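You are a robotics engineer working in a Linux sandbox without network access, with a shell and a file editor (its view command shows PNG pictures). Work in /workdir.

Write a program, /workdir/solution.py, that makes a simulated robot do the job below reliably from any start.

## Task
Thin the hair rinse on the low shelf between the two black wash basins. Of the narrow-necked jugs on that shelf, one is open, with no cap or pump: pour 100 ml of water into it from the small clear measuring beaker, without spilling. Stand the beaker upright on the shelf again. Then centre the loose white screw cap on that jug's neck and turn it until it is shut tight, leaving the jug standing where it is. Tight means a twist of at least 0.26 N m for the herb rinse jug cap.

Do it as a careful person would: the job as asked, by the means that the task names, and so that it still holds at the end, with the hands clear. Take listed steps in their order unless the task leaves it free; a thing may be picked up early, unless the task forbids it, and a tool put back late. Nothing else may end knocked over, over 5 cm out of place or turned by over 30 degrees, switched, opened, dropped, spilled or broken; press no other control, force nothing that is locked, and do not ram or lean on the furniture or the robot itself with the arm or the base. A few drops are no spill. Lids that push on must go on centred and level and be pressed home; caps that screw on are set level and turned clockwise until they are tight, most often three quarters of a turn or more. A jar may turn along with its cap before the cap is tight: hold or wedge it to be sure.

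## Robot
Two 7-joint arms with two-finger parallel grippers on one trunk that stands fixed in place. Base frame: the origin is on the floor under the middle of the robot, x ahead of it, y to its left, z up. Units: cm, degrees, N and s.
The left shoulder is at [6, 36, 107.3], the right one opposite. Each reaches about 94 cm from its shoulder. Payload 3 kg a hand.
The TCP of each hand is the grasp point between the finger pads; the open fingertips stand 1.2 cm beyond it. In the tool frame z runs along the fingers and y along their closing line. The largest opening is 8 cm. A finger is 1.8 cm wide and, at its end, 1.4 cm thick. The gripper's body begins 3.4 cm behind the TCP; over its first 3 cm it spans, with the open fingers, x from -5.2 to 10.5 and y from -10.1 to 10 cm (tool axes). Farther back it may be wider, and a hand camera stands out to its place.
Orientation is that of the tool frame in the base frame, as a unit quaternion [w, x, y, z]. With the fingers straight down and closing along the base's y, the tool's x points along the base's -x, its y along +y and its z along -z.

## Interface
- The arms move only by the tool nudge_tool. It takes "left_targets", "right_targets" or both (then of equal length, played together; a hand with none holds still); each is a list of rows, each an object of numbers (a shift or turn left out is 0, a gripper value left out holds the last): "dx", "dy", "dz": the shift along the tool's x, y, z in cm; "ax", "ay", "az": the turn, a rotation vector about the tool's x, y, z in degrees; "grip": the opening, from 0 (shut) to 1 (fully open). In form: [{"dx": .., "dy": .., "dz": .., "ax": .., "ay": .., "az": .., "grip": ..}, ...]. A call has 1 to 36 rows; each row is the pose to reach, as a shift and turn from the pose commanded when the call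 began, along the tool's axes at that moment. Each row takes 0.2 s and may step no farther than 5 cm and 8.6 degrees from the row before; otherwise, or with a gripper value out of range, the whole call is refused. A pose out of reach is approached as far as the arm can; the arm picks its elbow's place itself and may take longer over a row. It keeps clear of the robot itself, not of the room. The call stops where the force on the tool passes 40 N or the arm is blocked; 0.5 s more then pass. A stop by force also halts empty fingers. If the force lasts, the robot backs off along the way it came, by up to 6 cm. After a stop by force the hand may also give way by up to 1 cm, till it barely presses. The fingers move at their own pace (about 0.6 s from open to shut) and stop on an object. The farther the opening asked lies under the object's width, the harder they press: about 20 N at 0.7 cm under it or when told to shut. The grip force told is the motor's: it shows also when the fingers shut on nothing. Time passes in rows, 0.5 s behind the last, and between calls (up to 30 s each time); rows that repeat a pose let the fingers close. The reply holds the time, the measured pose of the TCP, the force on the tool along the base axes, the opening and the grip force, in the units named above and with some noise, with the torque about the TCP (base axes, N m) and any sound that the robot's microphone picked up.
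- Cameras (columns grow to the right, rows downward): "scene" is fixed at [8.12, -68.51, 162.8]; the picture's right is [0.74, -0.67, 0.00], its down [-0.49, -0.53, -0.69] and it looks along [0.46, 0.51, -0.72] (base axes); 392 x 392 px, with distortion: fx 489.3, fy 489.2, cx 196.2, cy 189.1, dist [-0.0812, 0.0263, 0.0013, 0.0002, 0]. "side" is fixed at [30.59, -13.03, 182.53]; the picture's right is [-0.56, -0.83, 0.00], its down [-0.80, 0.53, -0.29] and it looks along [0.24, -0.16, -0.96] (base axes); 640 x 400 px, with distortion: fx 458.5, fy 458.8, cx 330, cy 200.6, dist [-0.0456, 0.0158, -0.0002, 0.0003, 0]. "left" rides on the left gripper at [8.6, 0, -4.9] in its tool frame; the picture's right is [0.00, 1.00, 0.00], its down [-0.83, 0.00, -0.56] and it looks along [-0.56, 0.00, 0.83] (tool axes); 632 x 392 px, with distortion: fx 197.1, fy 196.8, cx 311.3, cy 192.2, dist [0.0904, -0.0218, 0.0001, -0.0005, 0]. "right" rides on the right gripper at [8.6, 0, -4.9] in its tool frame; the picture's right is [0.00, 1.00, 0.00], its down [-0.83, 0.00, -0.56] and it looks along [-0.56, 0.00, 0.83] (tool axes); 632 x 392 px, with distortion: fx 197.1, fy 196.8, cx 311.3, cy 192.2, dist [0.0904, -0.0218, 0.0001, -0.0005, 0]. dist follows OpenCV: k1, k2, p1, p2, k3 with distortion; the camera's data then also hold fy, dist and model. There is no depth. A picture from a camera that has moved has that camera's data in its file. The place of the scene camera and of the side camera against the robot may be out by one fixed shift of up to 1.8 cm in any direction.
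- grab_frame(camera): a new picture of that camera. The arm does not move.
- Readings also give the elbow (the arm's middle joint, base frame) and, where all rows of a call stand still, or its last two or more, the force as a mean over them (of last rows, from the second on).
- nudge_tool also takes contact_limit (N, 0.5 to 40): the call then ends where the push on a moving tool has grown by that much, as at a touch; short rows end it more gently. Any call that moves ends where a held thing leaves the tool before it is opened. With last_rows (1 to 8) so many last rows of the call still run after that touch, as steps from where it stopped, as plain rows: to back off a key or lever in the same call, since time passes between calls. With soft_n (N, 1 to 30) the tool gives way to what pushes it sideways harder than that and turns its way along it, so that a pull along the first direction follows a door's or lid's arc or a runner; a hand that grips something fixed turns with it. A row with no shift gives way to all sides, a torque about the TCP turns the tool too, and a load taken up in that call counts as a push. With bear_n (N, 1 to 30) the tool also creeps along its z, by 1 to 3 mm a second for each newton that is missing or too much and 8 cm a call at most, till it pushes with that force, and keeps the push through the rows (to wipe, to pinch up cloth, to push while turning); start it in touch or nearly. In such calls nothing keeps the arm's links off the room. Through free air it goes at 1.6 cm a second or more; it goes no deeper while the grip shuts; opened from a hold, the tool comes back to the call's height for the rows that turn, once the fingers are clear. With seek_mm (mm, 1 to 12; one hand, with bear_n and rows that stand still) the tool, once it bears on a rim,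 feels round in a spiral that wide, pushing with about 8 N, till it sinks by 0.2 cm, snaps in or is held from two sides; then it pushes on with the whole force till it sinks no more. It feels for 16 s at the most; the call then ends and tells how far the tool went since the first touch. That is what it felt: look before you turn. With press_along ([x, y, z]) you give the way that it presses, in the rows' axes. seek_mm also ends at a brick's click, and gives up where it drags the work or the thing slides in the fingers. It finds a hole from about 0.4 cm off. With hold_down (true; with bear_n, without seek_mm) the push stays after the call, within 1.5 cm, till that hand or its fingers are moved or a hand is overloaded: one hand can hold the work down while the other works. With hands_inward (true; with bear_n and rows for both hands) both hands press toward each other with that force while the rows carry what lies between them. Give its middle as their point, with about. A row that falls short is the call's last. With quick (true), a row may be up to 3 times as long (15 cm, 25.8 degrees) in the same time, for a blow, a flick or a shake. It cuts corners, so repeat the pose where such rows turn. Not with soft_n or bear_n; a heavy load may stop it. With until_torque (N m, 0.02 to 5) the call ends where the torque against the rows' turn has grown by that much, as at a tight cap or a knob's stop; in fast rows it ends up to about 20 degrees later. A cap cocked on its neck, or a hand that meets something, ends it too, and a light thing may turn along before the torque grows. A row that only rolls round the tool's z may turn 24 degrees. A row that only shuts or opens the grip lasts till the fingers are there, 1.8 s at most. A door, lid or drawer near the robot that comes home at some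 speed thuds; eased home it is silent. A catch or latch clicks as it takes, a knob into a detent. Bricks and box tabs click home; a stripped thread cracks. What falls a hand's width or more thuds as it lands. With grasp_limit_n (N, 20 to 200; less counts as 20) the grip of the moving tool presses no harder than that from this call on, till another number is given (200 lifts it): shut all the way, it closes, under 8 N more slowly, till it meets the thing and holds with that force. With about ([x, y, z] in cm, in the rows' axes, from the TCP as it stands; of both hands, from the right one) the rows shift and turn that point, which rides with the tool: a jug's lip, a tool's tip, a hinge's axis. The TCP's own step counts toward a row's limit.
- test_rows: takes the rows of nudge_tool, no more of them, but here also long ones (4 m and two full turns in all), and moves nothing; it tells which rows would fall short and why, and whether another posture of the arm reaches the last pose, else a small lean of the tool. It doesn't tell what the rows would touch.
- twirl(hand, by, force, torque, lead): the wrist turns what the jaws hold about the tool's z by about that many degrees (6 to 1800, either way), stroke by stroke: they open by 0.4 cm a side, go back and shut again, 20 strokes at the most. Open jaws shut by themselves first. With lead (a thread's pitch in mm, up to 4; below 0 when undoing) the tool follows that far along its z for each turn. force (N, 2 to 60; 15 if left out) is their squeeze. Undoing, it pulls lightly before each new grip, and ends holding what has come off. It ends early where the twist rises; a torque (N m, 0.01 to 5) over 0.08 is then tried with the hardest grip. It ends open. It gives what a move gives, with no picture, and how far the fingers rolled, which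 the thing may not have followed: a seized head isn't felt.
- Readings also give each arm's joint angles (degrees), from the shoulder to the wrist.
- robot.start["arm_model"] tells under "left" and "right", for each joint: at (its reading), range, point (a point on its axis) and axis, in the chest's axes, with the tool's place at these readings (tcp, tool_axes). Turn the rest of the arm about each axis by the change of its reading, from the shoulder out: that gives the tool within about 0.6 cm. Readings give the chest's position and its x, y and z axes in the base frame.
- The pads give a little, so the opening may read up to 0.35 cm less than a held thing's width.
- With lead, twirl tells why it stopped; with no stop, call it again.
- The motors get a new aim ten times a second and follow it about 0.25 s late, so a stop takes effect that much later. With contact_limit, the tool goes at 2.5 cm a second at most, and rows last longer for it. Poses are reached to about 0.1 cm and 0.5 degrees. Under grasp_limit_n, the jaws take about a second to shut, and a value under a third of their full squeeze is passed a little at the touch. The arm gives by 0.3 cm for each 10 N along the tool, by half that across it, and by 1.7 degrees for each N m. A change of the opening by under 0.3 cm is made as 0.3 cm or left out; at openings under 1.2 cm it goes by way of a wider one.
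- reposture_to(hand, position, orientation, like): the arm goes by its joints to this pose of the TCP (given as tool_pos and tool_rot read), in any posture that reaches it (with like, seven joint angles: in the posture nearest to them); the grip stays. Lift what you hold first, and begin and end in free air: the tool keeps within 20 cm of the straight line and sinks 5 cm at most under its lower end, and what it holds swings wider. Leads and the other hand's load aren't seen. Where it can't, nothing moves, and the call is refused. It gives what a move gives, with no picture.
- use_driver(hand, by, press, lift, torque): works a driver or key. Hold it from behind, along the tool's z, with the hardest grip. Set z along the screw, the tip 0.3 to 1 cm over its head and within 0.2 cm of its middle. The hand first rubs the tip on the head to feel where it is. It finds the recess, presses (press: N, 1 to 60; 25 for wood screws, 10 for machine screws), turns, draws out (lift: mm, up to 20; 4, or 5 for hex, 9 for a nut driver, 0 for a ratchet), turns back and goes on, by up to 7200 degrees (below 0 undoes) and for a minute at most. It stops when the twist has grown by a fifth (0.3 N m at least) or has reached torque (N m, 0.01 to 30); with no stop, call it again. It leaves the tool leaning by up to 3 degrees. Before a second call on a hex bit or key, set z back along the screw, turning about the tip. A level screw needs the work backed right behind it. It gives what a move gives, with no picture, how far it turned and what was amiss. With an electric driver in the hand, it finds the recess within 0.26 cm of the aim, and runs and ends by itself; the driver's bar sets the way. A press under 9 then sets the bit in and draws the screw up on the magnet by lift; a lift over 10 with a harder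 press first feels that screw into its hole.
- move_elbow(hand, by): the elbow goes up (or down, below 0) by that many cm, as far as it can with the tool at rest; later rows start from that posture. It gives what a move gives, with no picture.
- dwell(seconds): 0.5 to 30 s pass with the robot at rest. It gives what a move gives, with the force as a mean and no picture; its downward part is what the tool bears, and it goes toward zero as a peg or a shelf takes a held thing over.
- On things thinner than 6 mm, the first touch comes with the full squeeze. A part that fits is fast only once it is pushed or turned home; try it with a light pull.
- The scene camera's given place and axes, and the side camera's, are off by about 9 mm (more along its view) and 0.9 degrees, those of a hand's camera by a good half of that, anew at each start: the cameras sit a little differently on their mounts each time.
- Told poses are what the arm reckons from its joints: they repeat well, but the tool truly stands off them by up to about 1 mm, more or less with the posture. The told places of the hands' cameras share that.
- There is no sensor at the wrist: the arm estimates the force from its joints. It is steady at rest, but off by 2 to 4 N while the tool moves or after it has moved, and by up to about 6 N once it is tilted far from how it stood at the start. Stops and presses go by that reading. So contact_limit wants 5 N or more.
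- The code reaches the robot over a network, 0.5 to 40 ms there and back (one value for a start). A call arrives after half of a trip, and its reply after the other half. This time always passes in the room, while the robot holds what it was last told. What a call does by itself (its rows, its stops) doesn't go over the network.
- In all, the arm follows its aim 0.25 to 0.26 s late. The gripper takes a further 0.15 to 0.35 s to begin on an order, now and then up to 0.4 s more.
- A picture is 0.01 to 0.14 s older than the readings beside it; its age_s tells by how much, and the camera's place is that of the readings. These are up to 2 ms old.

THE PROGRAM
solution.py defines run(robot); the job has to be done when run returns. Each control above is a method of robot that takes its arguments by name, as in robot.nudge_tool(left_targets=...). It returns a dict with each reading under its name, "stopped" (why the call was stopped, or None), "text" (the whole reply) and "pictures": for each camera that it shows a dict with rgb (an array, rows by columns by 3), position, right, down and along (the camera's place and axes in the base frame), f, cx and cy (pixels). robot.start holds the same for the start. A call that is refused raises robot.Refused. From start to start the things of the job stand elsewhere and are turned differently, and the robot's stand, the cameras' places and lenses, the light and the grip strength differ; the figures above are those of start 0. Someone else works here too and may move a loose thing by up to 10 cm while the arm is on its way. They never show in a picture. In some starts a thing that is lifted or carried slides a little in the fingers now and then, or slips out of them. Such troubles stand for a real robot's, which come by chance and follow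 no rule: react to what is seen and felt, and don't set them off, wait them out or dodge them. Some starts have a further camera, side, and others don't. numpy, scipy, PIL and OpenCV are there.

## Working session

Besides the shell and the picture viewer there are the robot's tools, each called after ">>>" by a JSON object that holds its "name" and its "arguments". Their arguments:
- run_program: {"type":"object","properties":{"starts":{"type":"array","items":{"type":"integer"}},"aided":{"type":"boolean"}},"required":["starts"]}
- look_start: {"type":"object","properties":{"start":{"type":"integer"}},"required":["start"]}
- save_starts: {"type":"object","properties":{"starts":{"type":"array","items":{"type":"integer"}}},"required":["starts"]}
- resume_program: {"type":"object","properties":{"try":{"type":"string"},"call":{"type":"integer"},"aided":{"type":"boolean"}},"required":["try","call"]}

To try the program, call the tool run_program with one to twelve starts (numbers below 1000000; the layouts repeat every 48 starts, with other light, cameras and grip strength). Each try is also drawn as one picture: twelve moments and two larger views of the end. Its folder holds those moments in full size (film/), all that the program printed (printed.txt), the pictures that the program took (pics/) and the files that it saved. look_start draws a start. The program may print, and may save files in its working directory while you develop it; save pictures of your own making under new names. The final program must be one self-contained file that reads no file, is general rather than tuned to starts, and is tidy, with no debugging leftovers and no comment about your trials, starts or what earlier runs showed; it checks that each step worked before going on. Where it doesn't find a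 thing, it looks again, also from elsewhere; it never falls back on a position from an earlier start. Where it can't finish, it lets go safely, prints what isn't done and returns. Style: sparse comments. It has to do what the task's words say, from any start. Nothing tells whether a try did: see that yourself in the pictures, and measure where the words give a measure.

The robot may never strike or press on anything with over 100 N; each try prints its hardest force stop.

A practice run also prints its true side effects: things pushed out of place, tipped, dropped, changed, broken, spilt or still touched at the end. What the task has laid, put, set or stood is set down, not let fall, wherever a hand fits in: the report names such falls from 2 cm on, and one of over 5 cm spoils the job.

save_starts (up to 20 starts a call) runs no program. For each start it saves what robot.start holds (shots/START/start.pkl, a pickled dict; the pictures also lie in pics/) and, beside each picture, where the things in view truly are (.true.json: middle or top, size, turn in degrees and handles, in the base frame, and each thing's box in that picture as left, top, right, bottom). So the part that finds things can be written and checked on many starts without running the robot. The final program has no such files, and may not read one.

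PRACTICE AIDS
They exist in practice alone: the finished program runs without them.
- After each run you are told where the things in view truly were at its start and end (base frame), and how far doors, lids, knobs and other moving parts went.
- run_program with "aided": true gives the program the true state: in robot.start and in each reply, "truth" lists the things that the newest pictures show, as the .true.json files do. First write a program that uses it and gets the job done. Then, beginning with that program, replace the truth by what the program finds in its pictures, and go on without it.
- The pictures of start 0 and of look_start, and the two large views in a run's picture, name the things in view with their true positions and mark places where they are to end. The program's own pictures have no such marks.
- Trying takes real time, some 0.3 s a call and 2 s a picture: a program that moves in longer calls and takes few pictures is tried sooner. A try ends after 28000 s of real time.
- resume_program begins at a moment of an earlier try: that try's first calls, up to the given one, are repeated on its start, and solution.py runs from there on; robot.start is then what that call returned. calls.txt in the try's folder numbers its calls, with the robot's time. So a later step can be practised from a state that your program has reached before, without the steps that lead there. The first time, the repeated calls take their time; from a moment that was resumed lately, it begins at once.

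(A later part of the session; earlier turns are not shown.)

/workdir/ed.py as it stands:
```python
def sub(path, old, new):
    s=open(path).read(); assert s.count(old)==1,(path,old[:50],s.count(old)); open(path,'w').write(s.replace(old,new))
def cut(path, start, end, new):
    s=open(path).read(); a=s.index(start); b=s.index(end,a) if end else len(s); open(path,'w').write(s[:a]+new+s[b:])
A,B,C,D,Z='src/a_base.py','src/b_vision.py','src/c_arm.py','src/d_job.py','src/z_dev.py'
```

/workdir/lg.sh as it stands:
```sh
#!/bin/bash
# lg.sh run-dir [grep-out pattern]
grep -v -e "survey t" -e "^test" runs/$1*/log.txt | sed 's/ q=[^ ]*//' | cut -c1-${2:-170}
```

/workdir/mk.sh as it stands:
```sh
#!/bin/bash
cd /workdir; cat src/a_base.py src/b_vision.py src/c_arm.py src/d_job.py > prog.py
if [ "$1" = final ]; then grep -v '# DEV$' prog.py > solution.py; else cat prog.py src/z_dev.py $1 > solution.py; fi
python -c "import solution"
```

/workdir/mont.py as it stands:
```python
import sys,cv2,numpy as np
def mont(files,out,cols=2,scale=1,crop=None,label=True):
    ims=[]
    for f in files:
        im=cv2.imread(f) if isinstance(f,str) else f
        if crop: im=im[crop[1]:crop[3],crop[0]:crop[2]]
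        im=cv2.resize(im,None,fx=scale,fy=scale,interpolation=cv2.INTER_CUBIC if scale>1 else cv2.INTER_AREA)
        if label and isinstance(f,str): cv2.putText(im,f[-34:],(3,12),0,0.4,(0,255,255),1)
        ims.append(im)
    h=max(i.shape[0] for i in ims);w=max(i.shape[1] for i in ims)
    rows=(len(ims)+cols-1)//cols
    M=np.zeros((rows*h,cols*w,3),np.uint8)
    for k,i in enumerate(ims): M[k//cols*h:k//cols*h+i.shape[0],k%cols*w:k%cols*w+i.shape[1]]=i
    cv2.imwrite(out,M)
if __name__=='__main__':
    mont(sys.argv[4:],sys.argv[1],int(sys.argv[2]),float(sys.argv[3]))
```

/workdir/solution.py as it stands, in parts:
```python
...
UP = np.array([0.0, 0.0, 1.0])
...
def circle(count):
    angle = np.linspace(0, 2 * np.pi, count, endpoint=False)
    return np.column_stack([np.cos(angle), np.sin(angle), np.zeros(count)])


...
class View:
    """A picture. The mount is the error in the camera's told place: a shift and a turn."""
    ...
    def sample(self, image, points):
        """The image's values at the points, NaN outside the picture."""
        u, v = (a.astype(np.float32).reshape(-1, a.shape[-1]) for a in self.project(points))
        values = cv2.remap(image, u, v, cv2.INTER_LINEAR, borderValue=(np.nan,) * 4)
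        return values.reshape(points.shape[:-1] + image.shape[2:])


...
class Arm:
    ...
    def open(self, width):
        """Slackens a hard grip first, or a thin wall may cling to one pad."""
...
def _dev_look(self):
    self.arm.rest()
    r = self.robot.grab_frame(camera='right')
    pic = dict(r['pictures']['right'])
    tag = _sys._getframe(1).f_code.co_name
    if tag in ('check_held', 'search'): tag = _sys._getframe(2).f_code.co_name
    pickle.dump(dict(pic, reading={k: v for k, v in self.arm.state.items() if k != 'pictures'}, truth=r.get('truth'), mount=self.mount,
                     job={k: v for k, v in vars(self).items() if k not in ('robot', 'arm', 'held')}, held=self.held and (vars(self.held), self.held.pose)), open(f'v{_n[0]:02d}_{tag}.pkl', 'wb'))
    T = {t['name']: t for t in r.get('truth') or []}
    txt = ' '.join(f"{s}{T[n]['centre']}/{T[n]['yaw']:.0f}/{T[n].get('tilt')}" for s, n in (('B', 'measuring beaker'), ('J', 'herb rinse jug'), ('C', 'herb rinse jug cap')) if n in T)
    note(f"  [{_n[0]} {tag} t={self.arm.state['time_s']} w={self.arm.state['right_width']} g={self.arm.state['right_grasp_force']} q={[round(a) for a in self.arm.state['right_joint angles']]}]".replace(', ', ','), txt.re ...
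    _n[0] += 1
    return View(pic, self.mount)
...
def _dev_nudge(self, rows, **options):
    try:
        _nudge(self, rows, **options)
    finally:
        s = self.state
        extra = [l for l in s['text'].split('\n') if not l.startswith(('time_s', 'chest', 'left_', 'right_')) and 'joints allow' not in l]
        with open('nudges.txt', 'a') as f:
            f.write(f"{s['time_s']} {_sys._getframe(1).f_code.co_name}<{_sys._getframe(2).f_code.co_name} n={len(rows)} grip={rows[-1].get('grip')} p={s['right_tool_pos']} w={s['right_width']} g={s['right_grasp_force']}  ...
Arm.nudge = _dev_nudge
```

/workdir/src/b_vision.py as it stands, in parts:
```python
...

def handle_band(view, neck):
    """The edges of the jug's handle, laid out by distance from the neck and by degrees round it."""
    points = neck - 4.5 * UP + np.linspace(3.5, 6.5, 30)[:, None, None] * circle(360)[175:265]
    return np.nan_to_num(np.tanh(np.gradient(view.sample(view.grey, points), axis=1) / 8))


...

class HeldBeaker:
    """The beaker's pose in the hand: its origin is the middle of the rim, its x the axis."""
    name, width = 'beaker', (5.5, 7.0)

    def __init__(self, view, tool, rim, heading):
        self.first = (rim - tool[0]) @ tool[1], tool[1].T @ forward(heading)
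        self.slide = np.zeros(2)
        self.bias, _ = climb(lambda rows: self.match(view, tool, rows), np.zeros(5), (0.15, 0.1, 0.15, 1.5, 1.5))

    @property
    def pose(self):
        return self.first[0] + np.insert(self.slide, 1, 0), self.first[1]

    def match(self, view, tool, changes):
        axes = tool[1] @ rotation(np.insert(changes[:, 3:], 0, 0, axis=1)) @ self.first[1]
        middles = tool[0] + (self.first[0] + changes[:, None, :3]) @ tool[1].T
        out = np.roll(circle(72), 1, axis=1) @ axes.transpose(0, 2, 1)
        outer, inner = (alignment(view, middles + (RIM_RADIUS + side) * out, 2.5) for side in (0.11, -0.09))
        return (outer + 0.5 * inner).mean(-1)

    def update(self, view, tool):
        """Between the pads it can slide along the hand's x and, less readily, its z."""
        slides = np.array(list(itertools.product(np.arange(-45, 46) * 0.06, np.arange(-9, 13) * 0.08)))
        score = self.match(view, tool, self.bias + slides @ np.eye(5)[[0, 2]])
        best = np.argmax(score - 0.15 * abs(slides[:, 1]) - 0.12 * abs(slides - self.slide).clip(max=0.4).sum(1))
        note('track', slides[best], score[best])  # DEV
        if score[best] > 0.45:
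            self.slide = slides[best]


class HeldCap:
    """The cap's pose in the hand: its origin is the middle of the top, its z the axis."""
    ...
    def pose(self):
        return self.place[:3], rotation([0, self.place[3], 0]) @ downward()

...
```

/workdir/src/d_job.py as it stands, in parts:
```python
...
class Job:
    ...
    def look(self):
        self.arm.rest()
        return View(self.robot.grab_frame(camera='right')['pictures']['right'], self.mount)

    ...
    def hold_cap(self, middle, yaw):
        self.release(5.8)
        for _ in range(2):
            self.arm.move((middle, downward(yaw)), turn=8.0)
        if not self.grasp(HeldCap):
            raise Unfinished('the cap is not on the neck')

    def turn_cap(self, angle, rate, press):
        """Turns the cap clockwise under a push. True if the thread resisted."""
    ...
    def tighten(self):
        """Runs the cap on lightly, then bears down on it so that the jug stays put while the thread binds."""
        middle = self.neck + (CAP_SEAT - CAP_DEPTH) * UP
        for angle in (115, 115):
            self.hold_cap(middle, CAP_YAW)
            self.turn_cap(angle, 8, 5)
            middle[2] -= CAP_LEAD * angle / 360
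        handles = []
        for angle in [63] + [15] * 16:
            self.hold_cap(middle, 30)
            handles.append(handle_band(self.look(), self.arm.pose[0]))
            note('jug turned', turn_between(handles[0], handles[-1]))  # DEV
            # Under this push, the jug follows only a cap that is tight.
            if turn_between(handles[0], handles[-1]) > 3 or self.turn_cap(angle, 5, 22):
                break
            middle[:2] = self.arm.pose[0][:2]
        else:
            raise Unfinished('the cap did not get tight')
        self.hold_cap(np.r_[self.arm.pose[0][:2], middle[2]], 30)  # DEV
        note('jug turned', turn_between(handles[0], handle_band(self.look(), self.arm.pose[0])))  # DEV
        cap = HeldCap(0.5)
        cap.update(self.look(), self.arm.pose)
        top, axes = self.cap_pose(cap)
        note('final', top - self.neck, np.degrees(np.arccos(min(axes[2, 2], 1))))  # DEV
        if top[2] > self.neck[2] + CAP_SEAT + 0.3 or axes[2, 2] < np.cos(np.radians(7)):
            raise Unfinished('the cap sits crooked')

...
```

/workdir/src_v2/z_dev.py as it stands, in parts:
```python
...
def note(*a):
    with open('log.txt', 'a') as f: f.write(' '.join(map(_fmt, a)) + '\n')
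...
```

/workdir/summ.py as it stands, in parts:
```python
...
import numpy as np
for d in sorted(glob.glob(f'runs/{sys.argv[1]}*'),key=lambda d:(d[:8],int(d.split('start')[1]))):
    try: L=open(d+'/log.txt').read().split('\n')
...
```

View /workdir/v/a.png

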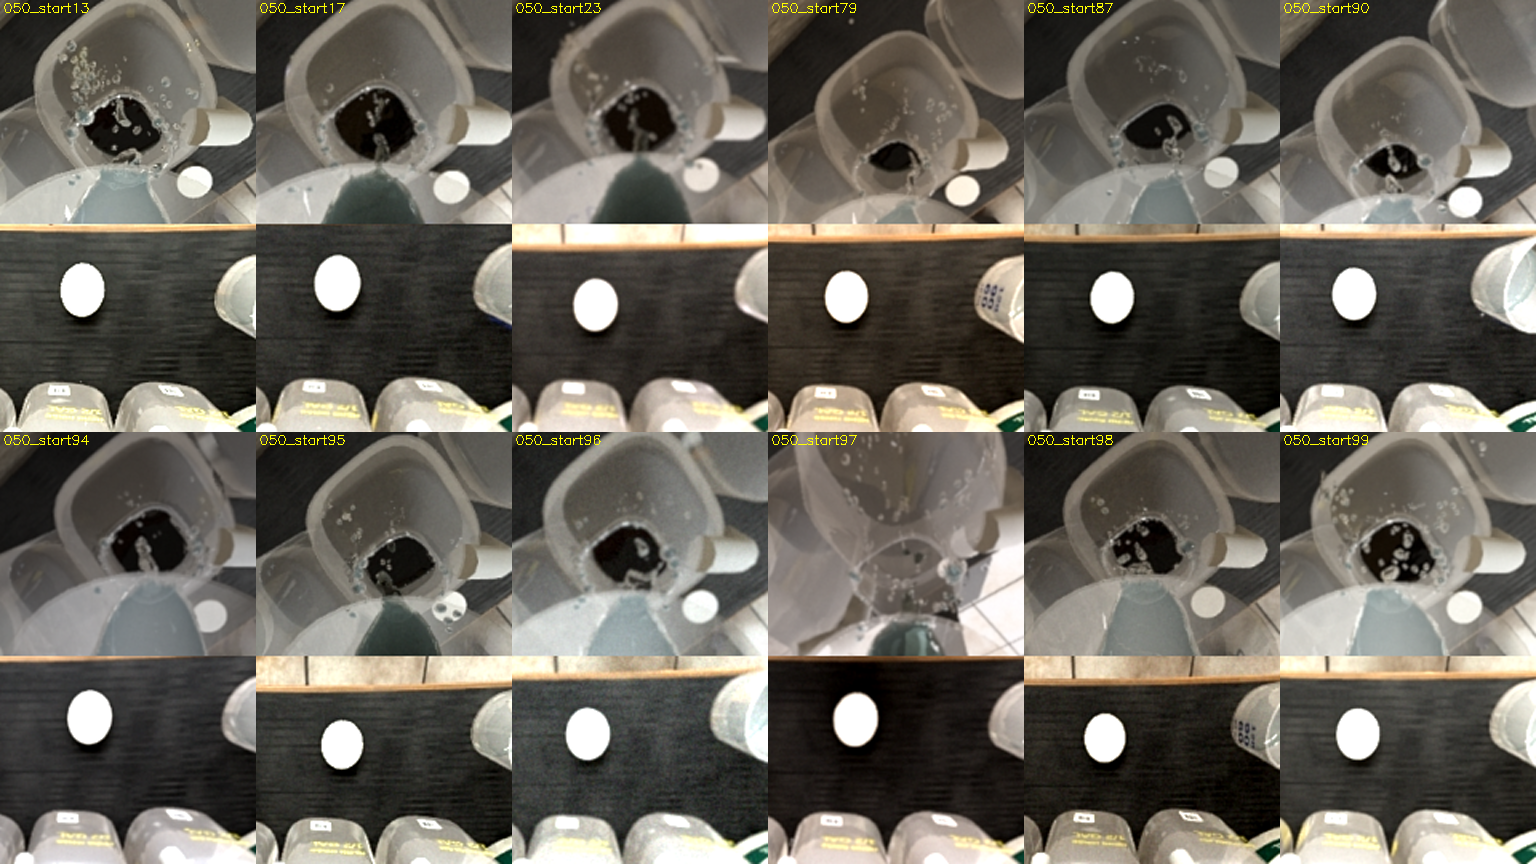

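```bash
cd /workdir && ./lg.sh 050_start13 230 | sed -E 's/ J\[[^ ]*//; s/ C\[[^ ]*//' | sed -n 7,62p; grep -n "left the tool" runs/050_start13/nudges.txt | cut -c1-330; echo; ./lg.sh 050_start99 200 | sed -E 's/ B\[[^ ]*//' | tail -26
```

```text
  [9 take_beaker t=46.0 w=8.0 g=0.1 B[57.3,-12.4,70.5]/92/0
beaker [57.31,-12.28,75.41] 0.55 0.62
plan (0, 3.0, 0.35) 0 1.22
  [10 take_beaker t=49.5 w=8.0 g=0.1 B[57.3,-12.4,70.5]/92/0
beaker [57.28,-12.36,75.41] 0.83 0.95
  [11 take_beaker t=53.4 w=8.0 g=0.1 B[57.3,-12.4,70.5]/92/0
rims [0.03,0.00,-0.04,0.95] [0.01,-0.02,0.00,0.96]
level 6.17 0.51 144.49 145.05 144.49
  [12 take_beaker t=56.4 w=6.44 g=33.0 B[57.3,-12.4,70.5]/92/0
  [13 add_water t=59.1 w=6.44 g=32.8 B[57.3,-12.5,72.5]/92/0
track [0.00,0.00] 1.16
  [14 pour t=66.6 w=6.44 g=32.8 B[62.1,-27.1,94.4]/52/28
track [0.00,0.08] 1.03
neck check [-0.01,-0.03,0.00,-0.73] 0.72
  [15 pour t=69.9 w=6.42 g=32.0 B[67.9,-26.9,93.8]/52/38
track [0.12,0.08] 0.76
neck check [0.02,-0.01,0.00,-1.66] 0.65
  [16 pour t=72.3 w=6.42 g=32.5 B[67.7,-26.7,92.9]/52/41
track [0.12,0.16] 0.67
swept 46.82 75.75 None
  [17 pour t=79.8 w=6.4 g=31.9 B[67.9,-26.9,94.8]/51/66
track [0.12,0.32] 0.47
  [18 stand_beaker t=87.1 w=6.4 g=31.7 B[57.7,-23.2,90.3]/64/2
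track [0.12,0.16] 0.60
place 2.78 [-14.50,18.00,-16.85] 0
  [19 stand_beaker t=93.4 w=6.4 g=31.9 B[58.2,-12.7,73.0]/94/10
track [0.18,0.00] 0.74
  MOVE stand_beaker add_water [2.13,0.44] ["stopped in row 11 (right hand): the force on the tool changed by as much as was asked; the commanded pose now lies on the row's line, as far along as the tool got"]
down by [0.15,0.01,0.33]
  [20 stand_beaker t=98.3 w=6.4 g=31.7 B[58.4,-12.7,70.8]/94/8
  [21 stand_beaker t=103.0 w=8.0 g=0.1 B[58.8,-13.0,70.5]/99/0
  [22 stand_beaker t=106.6 w=8.0 g=0.0 B[58.8,-13.0,70.5]/99/0
beaker [58.77,-12.96,75.41] 0.84 0.94
rims [0.02,-0.03,0.01,0.85] [0.05,0.01,-0.07,0.94]
level 4.01 0.52 87.16 87.66 86.65
POURED 57.33 of 144.49
  [23 take_beaker t=110.2 w=8.0 g=0.1 B[58.8,-13.0,70.5]/99/0
beaker [58.83,-12.88,75.41] 0.64 0.64
plan (0, 3.0, 0.35) 0 1.30
  [24 take_beaker t=113.7 w=8.0 g=0.1 B[58.8,-13.0,70.5]/99/0
beaker [58.82,-12.93,75.41] 0.81 0.95
  [25 take_beaker t=117.4 w=8.0 g=0.0 B[58.8,-13.0,70.5]/99/0
rims [0.00,0.00,-0.00,0.95] [0.09,-0.01,-0.05,0.93]
level 4.03 0.57 87.66 87.66 87.16
  [26 take_beaker t=120.3 w=6.34 g=33.5 B[58.8,-13.0,70.5]/99/0
  [27 add_water t=123.0 w=6.34 g=32.6 B[58.9,-13.0,72.6]/99/0
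track [0.00,0.00] 1.02
  [28 withdraw t=132.0 w=8.0 g=0.1 B[58.1,-13.6,70.5]/106/0
  [29 take_beaker t=135.1 w=8.0 g=0.0 B[58.1,-13.6,70.5]/106/0
beaker [58.03,-13.47,75.41] 0.62 0.68
plan (0, 3.0, 0.35) -10 1.33
  [30 take_beaker t=138.8 w=8.0 g=0.0 B[58.1,-13.6,70.5]/106/0
beaker [58.03,-13.53,75.41] 0.82 0.96
  [31 take_beaker t=142.4 w=8.0 g=0.0 B[58.1,-13.6,70.5]/106/0
rims [0.04,0.00,-0.06,0.96] [0.07,-0.02,-0.02,0.95]
level 4.01 0.57 87.16 87.16 87.66
37:124.4 follow<_dev_follow n=24 grip=None p=[57.22, -12.98, 78.63] w=2.54 g=0.1 F=[-4.5, -0.6, -4.8] M=[-0.47, -0.12, -0.02] ['stopped in row 5 (right hand): the held thing left the tool; the commanded pose is now the measured one']

  [27 seat_cap t=149.8 w=4.16 g=22.6 J[66.1,-30.8,78.9]/-94/0 C[66.1,-30.8,93.7]/-34/0
held cap [0.08,0.08,-0.32,1.04] 1.09
  MOVE seat_cap close_jug [0.85,0.14] ["stopped in row 13 (right hand): the force on the tool changed by as much as was asked; the commanded pose now lies on the row's line, as far along as the tool g
seat [0.04,0.04,0.75]
  [28 seat_cap t=155.2 w=4.16 g=23.2 J[66.1,-30.7,78.9]/-94/0 C[66.1,-30.7,92.0]/-35/0
stroke 115 5 [0.00,-0.03,0.18] [0.31,-0.35,114.67] 0.01 -0.14 [-3.80,-0.50,2.90] None
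  [29 turn_cap t=167.5 w=4.16 g=23.1 J[66.1,-30.7,78.9]/-94/0 C[66.2,-30.7,91.9]/-150/0
stroke 115 5 [-0.02,-0.04,0.13] [0.01,-0.04,115.28] -0.04 -0.13 [-3.50,0.70,4.40] None
  [30 turn_cap t=183.1 w=4.08 g=23.0 J[66.1,-30.7,78.9]/-94/0 C[66.2,-30.7,91.8]/94/0
  [31 tighten t=191.0 w=4.16 g=23.3 J[66.1,-30.7,78.9]/-94/0 C[66.2,-30.7,91.8]/94/0
jug turned 0
stroke 63 19.80 [0.20,0.16,-0.11] [-0.37,-1.27,62.17] 0.05 0.35 [-1.20,2.80,17.20] None
  [32 turn_cap t=197.9 w=4.16 g=23.2 J[66.4,-30.6,78.9]/-99/0 C[66.4,-30.6,91.7]/35/0
  MOVE move hold_cap [0.64,0.84] []
  [33 tighten t=206.3 w=4.1 g=23.3 J[66.3,-30.6,78.9]/-100/0 C[66.4,-30.5,91.7]/35/0
jug turned 1
stroke 15 19.80 [0.42,0.32,-0.23] [0.10,-0.69,14.06] 0.08 0.34 [-3.10,2.80,18.10] None
  [34 turn_cap t=211.4 w=4.16 g=23.0 J[66.5,-30.4,78.9]/-106/0 C[66.6,-30.4,91.7]/28/0
  [35 tighten t=218.1 w=4.08 g=22.1 J[66.5,-30.4,78.9]/-106/0 C[66.7,-30.4,91.7]/28/0
jug turned 12
  [36 tighten t=223.7 w=4.08 g=22.3 J[66.5,-30.4,78.9]/-106/0 C[66.6,-30.4,91.7]/28/0
jug turned 12
  [37 tighten t=224.8 w=4.08 g=22.9 J[66.5,-30.4,78.9]/-106/0 C[66.6,-30.4,91.7]/28/0
held cap [-0.12,0.08,-0.37,0.44] 1.14
final [0.48,0.26,0.42] 0.36
  [38 withdraw t=231.9 w=7.99 g=0.1 J[66.5,-30.4,78.9]/-106/0 C[66.6,-30.4,91.7]/28/0
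```

```bash
cd /workdir && cat > t30.py <<'E'
import sys,glob,pickle,cv2,numpy as np
from solution import *
from mont import mont
ims=[]
def load(f):
    p=pickle.load(open(f,'rb')); J=[t for t in p['truth'] if t['name']=='herb rinse jug'][0]
    return View(p,p['mount']),np.array(p['reading']['right_tool_pos']),J['yaw']
def band(v,c,z,r0,r1,soft):
    pts=c-z*UP+np.linspace(r0,r1,30)[:,None,None]*circle(360)[175:265]
    g=v.sample(v.grey,pts); return g,np.nan_to_num(np.tanh(np.gradient(g,axis=1)/soft))
for d in sorted(glob.glob(f'runs/{sys.argv[1]}*')):
    fs=sorted(glob.glob(d+'/v*_tighten.pkl')); a,b=load(fs[0]),load(fs[1]); out=[]
    for par in ((4.5,3.5,6.5,8),(4.5,3.0,5.5,8),(4.5,3.,5.,20),(5.5,3.5,6,20)):
        (ga,A),(gb,B)=band(*a[:2],*par),band(*b[:2],*par)
        s=np.array([(A*np.roll(B,k,1)).sum() for k in range(-5,30)])
        out.append(f'{s.argmax()-5} ({s.max()/np.sqrt((A*A).sum()*(B*B).sum()):.2f})')
        if par==(4.5,3.5,6.5,8): ims.append(cv2.resize(np.nan_to_num(np.vstack([ga,gb])).astype(np.uint8)[...,None].repeat(3,2),None,fx=3,fy=2.5))
    print(d[5:],a[2]-b[2],np.round(b[1]-a[1],2),out)
mont(ims,'v/a.png',4)
E
python t30.py 050
```

```text
050_start13 13.0 [ 0.29 -0.08 -0.08] ['12 (0.37)', '13 (0.40)', '13 (0.37)', '14 (0.32)']
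050_start17 13.0 [ 0.28 -0.13  0.14] ['12 (0.38)', '13 (0.45)', '13 (0.49)', '14 (0.40)']
050_start23 4.0 [ 0.3   0.26 -0.01] ['0 (0.58)', '0 (0.66)', '0 (0.64)', '0 (0.53)']
050_start79 7.0 [ 0.33  0.25 -0.02] ['6 (0.40)', '6 (0.44)', '2 (0.48)', '7 (0.42)']
050_start87 9.0 [0.32 0.08 0.03] ['8 (0.36)', '8 (0.41)', '8 (0.41)', '9 (0.46)']
050_start90 5.0 [ 0.26  0.15 -0.07] ['1 (0.68)', '2 (0.70)', '2 (0.72)', '2 (0.65)']
050_start94 13.0 [ 0.2  -0.29 -0.14] ['13 (0.35)', '13 (0.48)', '13 (0.51)', '14 (0.45)']
050_start95 4.0 [0.23 0.15 0.  ] ['0 (0.63)', '1 (0.67)', '1 (0.65)', '0 (0.61)']
050_start96 11.0 [0.34 0.02 0.02] ['11 (0.34)', '11 (0.37)', '11 (0.43)', '12 (0.37)']
050_start97 8.0 [ 0.34  0.15 -0.15] ['7 (0.39)', '7 (0.50)', '7 (0.54)', '7 (0.49)']
050_start98 1.0 [ 0.14  0.06 -0.01] ['1 (0.89)', '1 (0.90)', '1 (0.89)', '1 (0.93)']
050_start99 6.0 [0.28 0.15 0.  ] ['1 (0.44)', '1 (0.54)', '1 (0.51)', '0 (0.41)']
```

View /workdir/v/a.png

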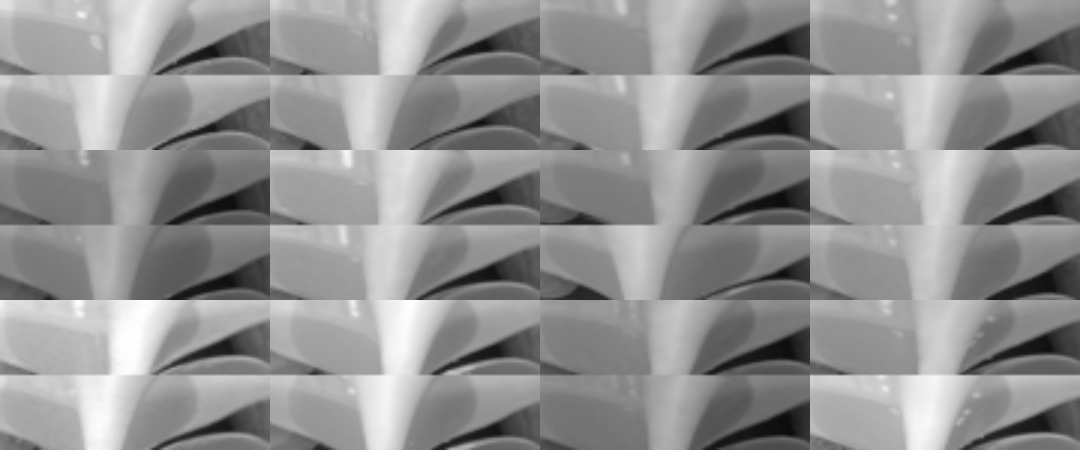

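```bash
cd /workdir && cat > t31.py <<'E'
import sys,glob,pickle,cv2,numpy as np
from solution import *
def load(f):
    p=pickle.load(open(f,'rb')); J=[t for t in p['truth'] if t['name']=='herb rinse jug'][0]
    return View(p,p['mount']),np.array(p['reading']['right_tool_pos']),J['yaw']
def bearing(v,c,z,r0,r1,w):
    b=np.arange(175,265)
    light=np.nan_to_num(v.sample(v.grey,c-z*UP+np.linspace(r0,r1,20)[:,None,None]*circle(360)[b])).mean(0)
    s=np.convolve(light,np.ones(w)/w,'same'); k=s.argmax(); far=abs(np.arange(90)-k)>14
    return b[k],s[k]/s[far].max()
for r in sys.argv[1:]:
  for d in sorted(glob.glob(f'runs/{r}*')):
    fs=sorted(glob.glob(d+'/v*_tighten.pkl')); a,b=load(fs[0]),load(fs[1]); out=[]
    for par in ((4.5,4,6.5,11),(4.5,5,6.5,11),(4.5,5,6.5,13),(5,5,7,13)):
        A,B=bearing(*a[:2],*par),bearing(*b[:2],*par); out.append(f'{A[0]} {A[0]-B[0]} ({min(A[1],B[1]):.2f})')
    print(d[5:],a[2]-b[2],out)
E
python t31.py 050
```

```text
050_start13 13.0 ['218 11 (1.24)', '217 10 (1.29)', '218 11 (1.26)', '218 11 (1.27)']
050_start17 13.0 ['218 11 (1.36)', '217 10 (1.42)', '218 11 (1.39)', '218 11 (1.42)']
050_start23 4.0 ['218 4 (1.29)', '218 4 (1.32)', '218 3 (1.29)', '218 3 (1.31)']
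050_start79 7.0 ['218 6 (1.23)', '217 5 (1.28)', '218 6 (1.26)', '218 6 (1.27)']
050_start87 9.0 ['218 8 (1.31)', '218 8 (1.36)', '218 7 (1.33)', '218 7 (1.35)']
050_start90 5.0 ['217 4 (1.25)', '217 5 (1.30)', '217 4 (1.28)', '217 4 (1.30)']
050_start94 13.0 ['219 12 (1.35)', '218 11 (1.39)', '219 11 (1.37)', '218 10 (1.44)']
050_start95 4.0 ['218 4 (1.27)', '218 4 (1.31)', '218 4 (1.28)', '218 4 (1.29)']
050_start96 11.0 ['218 10 (1.28)', '217 9 (1.35)', '218 9 (1.32)', '218 10 (1.33)']
050_start97 8.0 ['218 6 (1.39)', '218 6 (1.45)', '218 6 (1.42)', '218 6 (1.46)']
050_start98 1.0 ['218 1 (1.35)', '218 1 (1.40)', '218 1 (1.38)', '218 1 (1.39)']
050_start99 6.0 ['217 4 (1.31)', '217 5 (1.35)', '217 4 (1.33)', '217 4 (1.35)']
```

```bash
cd /workdir && python - <<'E'
from ed import *
cut(B,"def handle_band(","class HeldBeaker:",'''def handle_bearing(view, neck):
    """The direction from the neck in which the jug's white handle stands out."""
    bearings = np.arange(175, 265)
    points = neck - 4.5 * UP + np.linspace(4, 6.5, 20)[:, None, None] * circle(360)[bearings]
    light = np.nan_to_num(view.sample(view.grey, points)).mean(0)
    return bearings[np.convolve(light, np.ones(11), 'same').argmax()]


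''')
cut(D,"        handles = []","            middle[:2] = self.arm.pose",'''        bearings = []
        for angle in [63] + [15] * 16:
            self.hold_cap(middle, 30)
            bearings.append(handle_bearing(self.look(), self.arm.pose[0]))
            note('bearing', bearings[-1])  # DEV
            # Under this push, the jug follows only a cap that is tight.
            if bearings[0] - bearings[-1] > 3 or self.turn_cap(angle, 5, 22):
                break
''')
cut(D,"        self.hold_cap(np.r_[self.arm.pose[0][:2], middle[2]], 30)  # DEV","        cap = HeldCap(0.5)","")
E
./mk.sh
```

```text
(no output)
```

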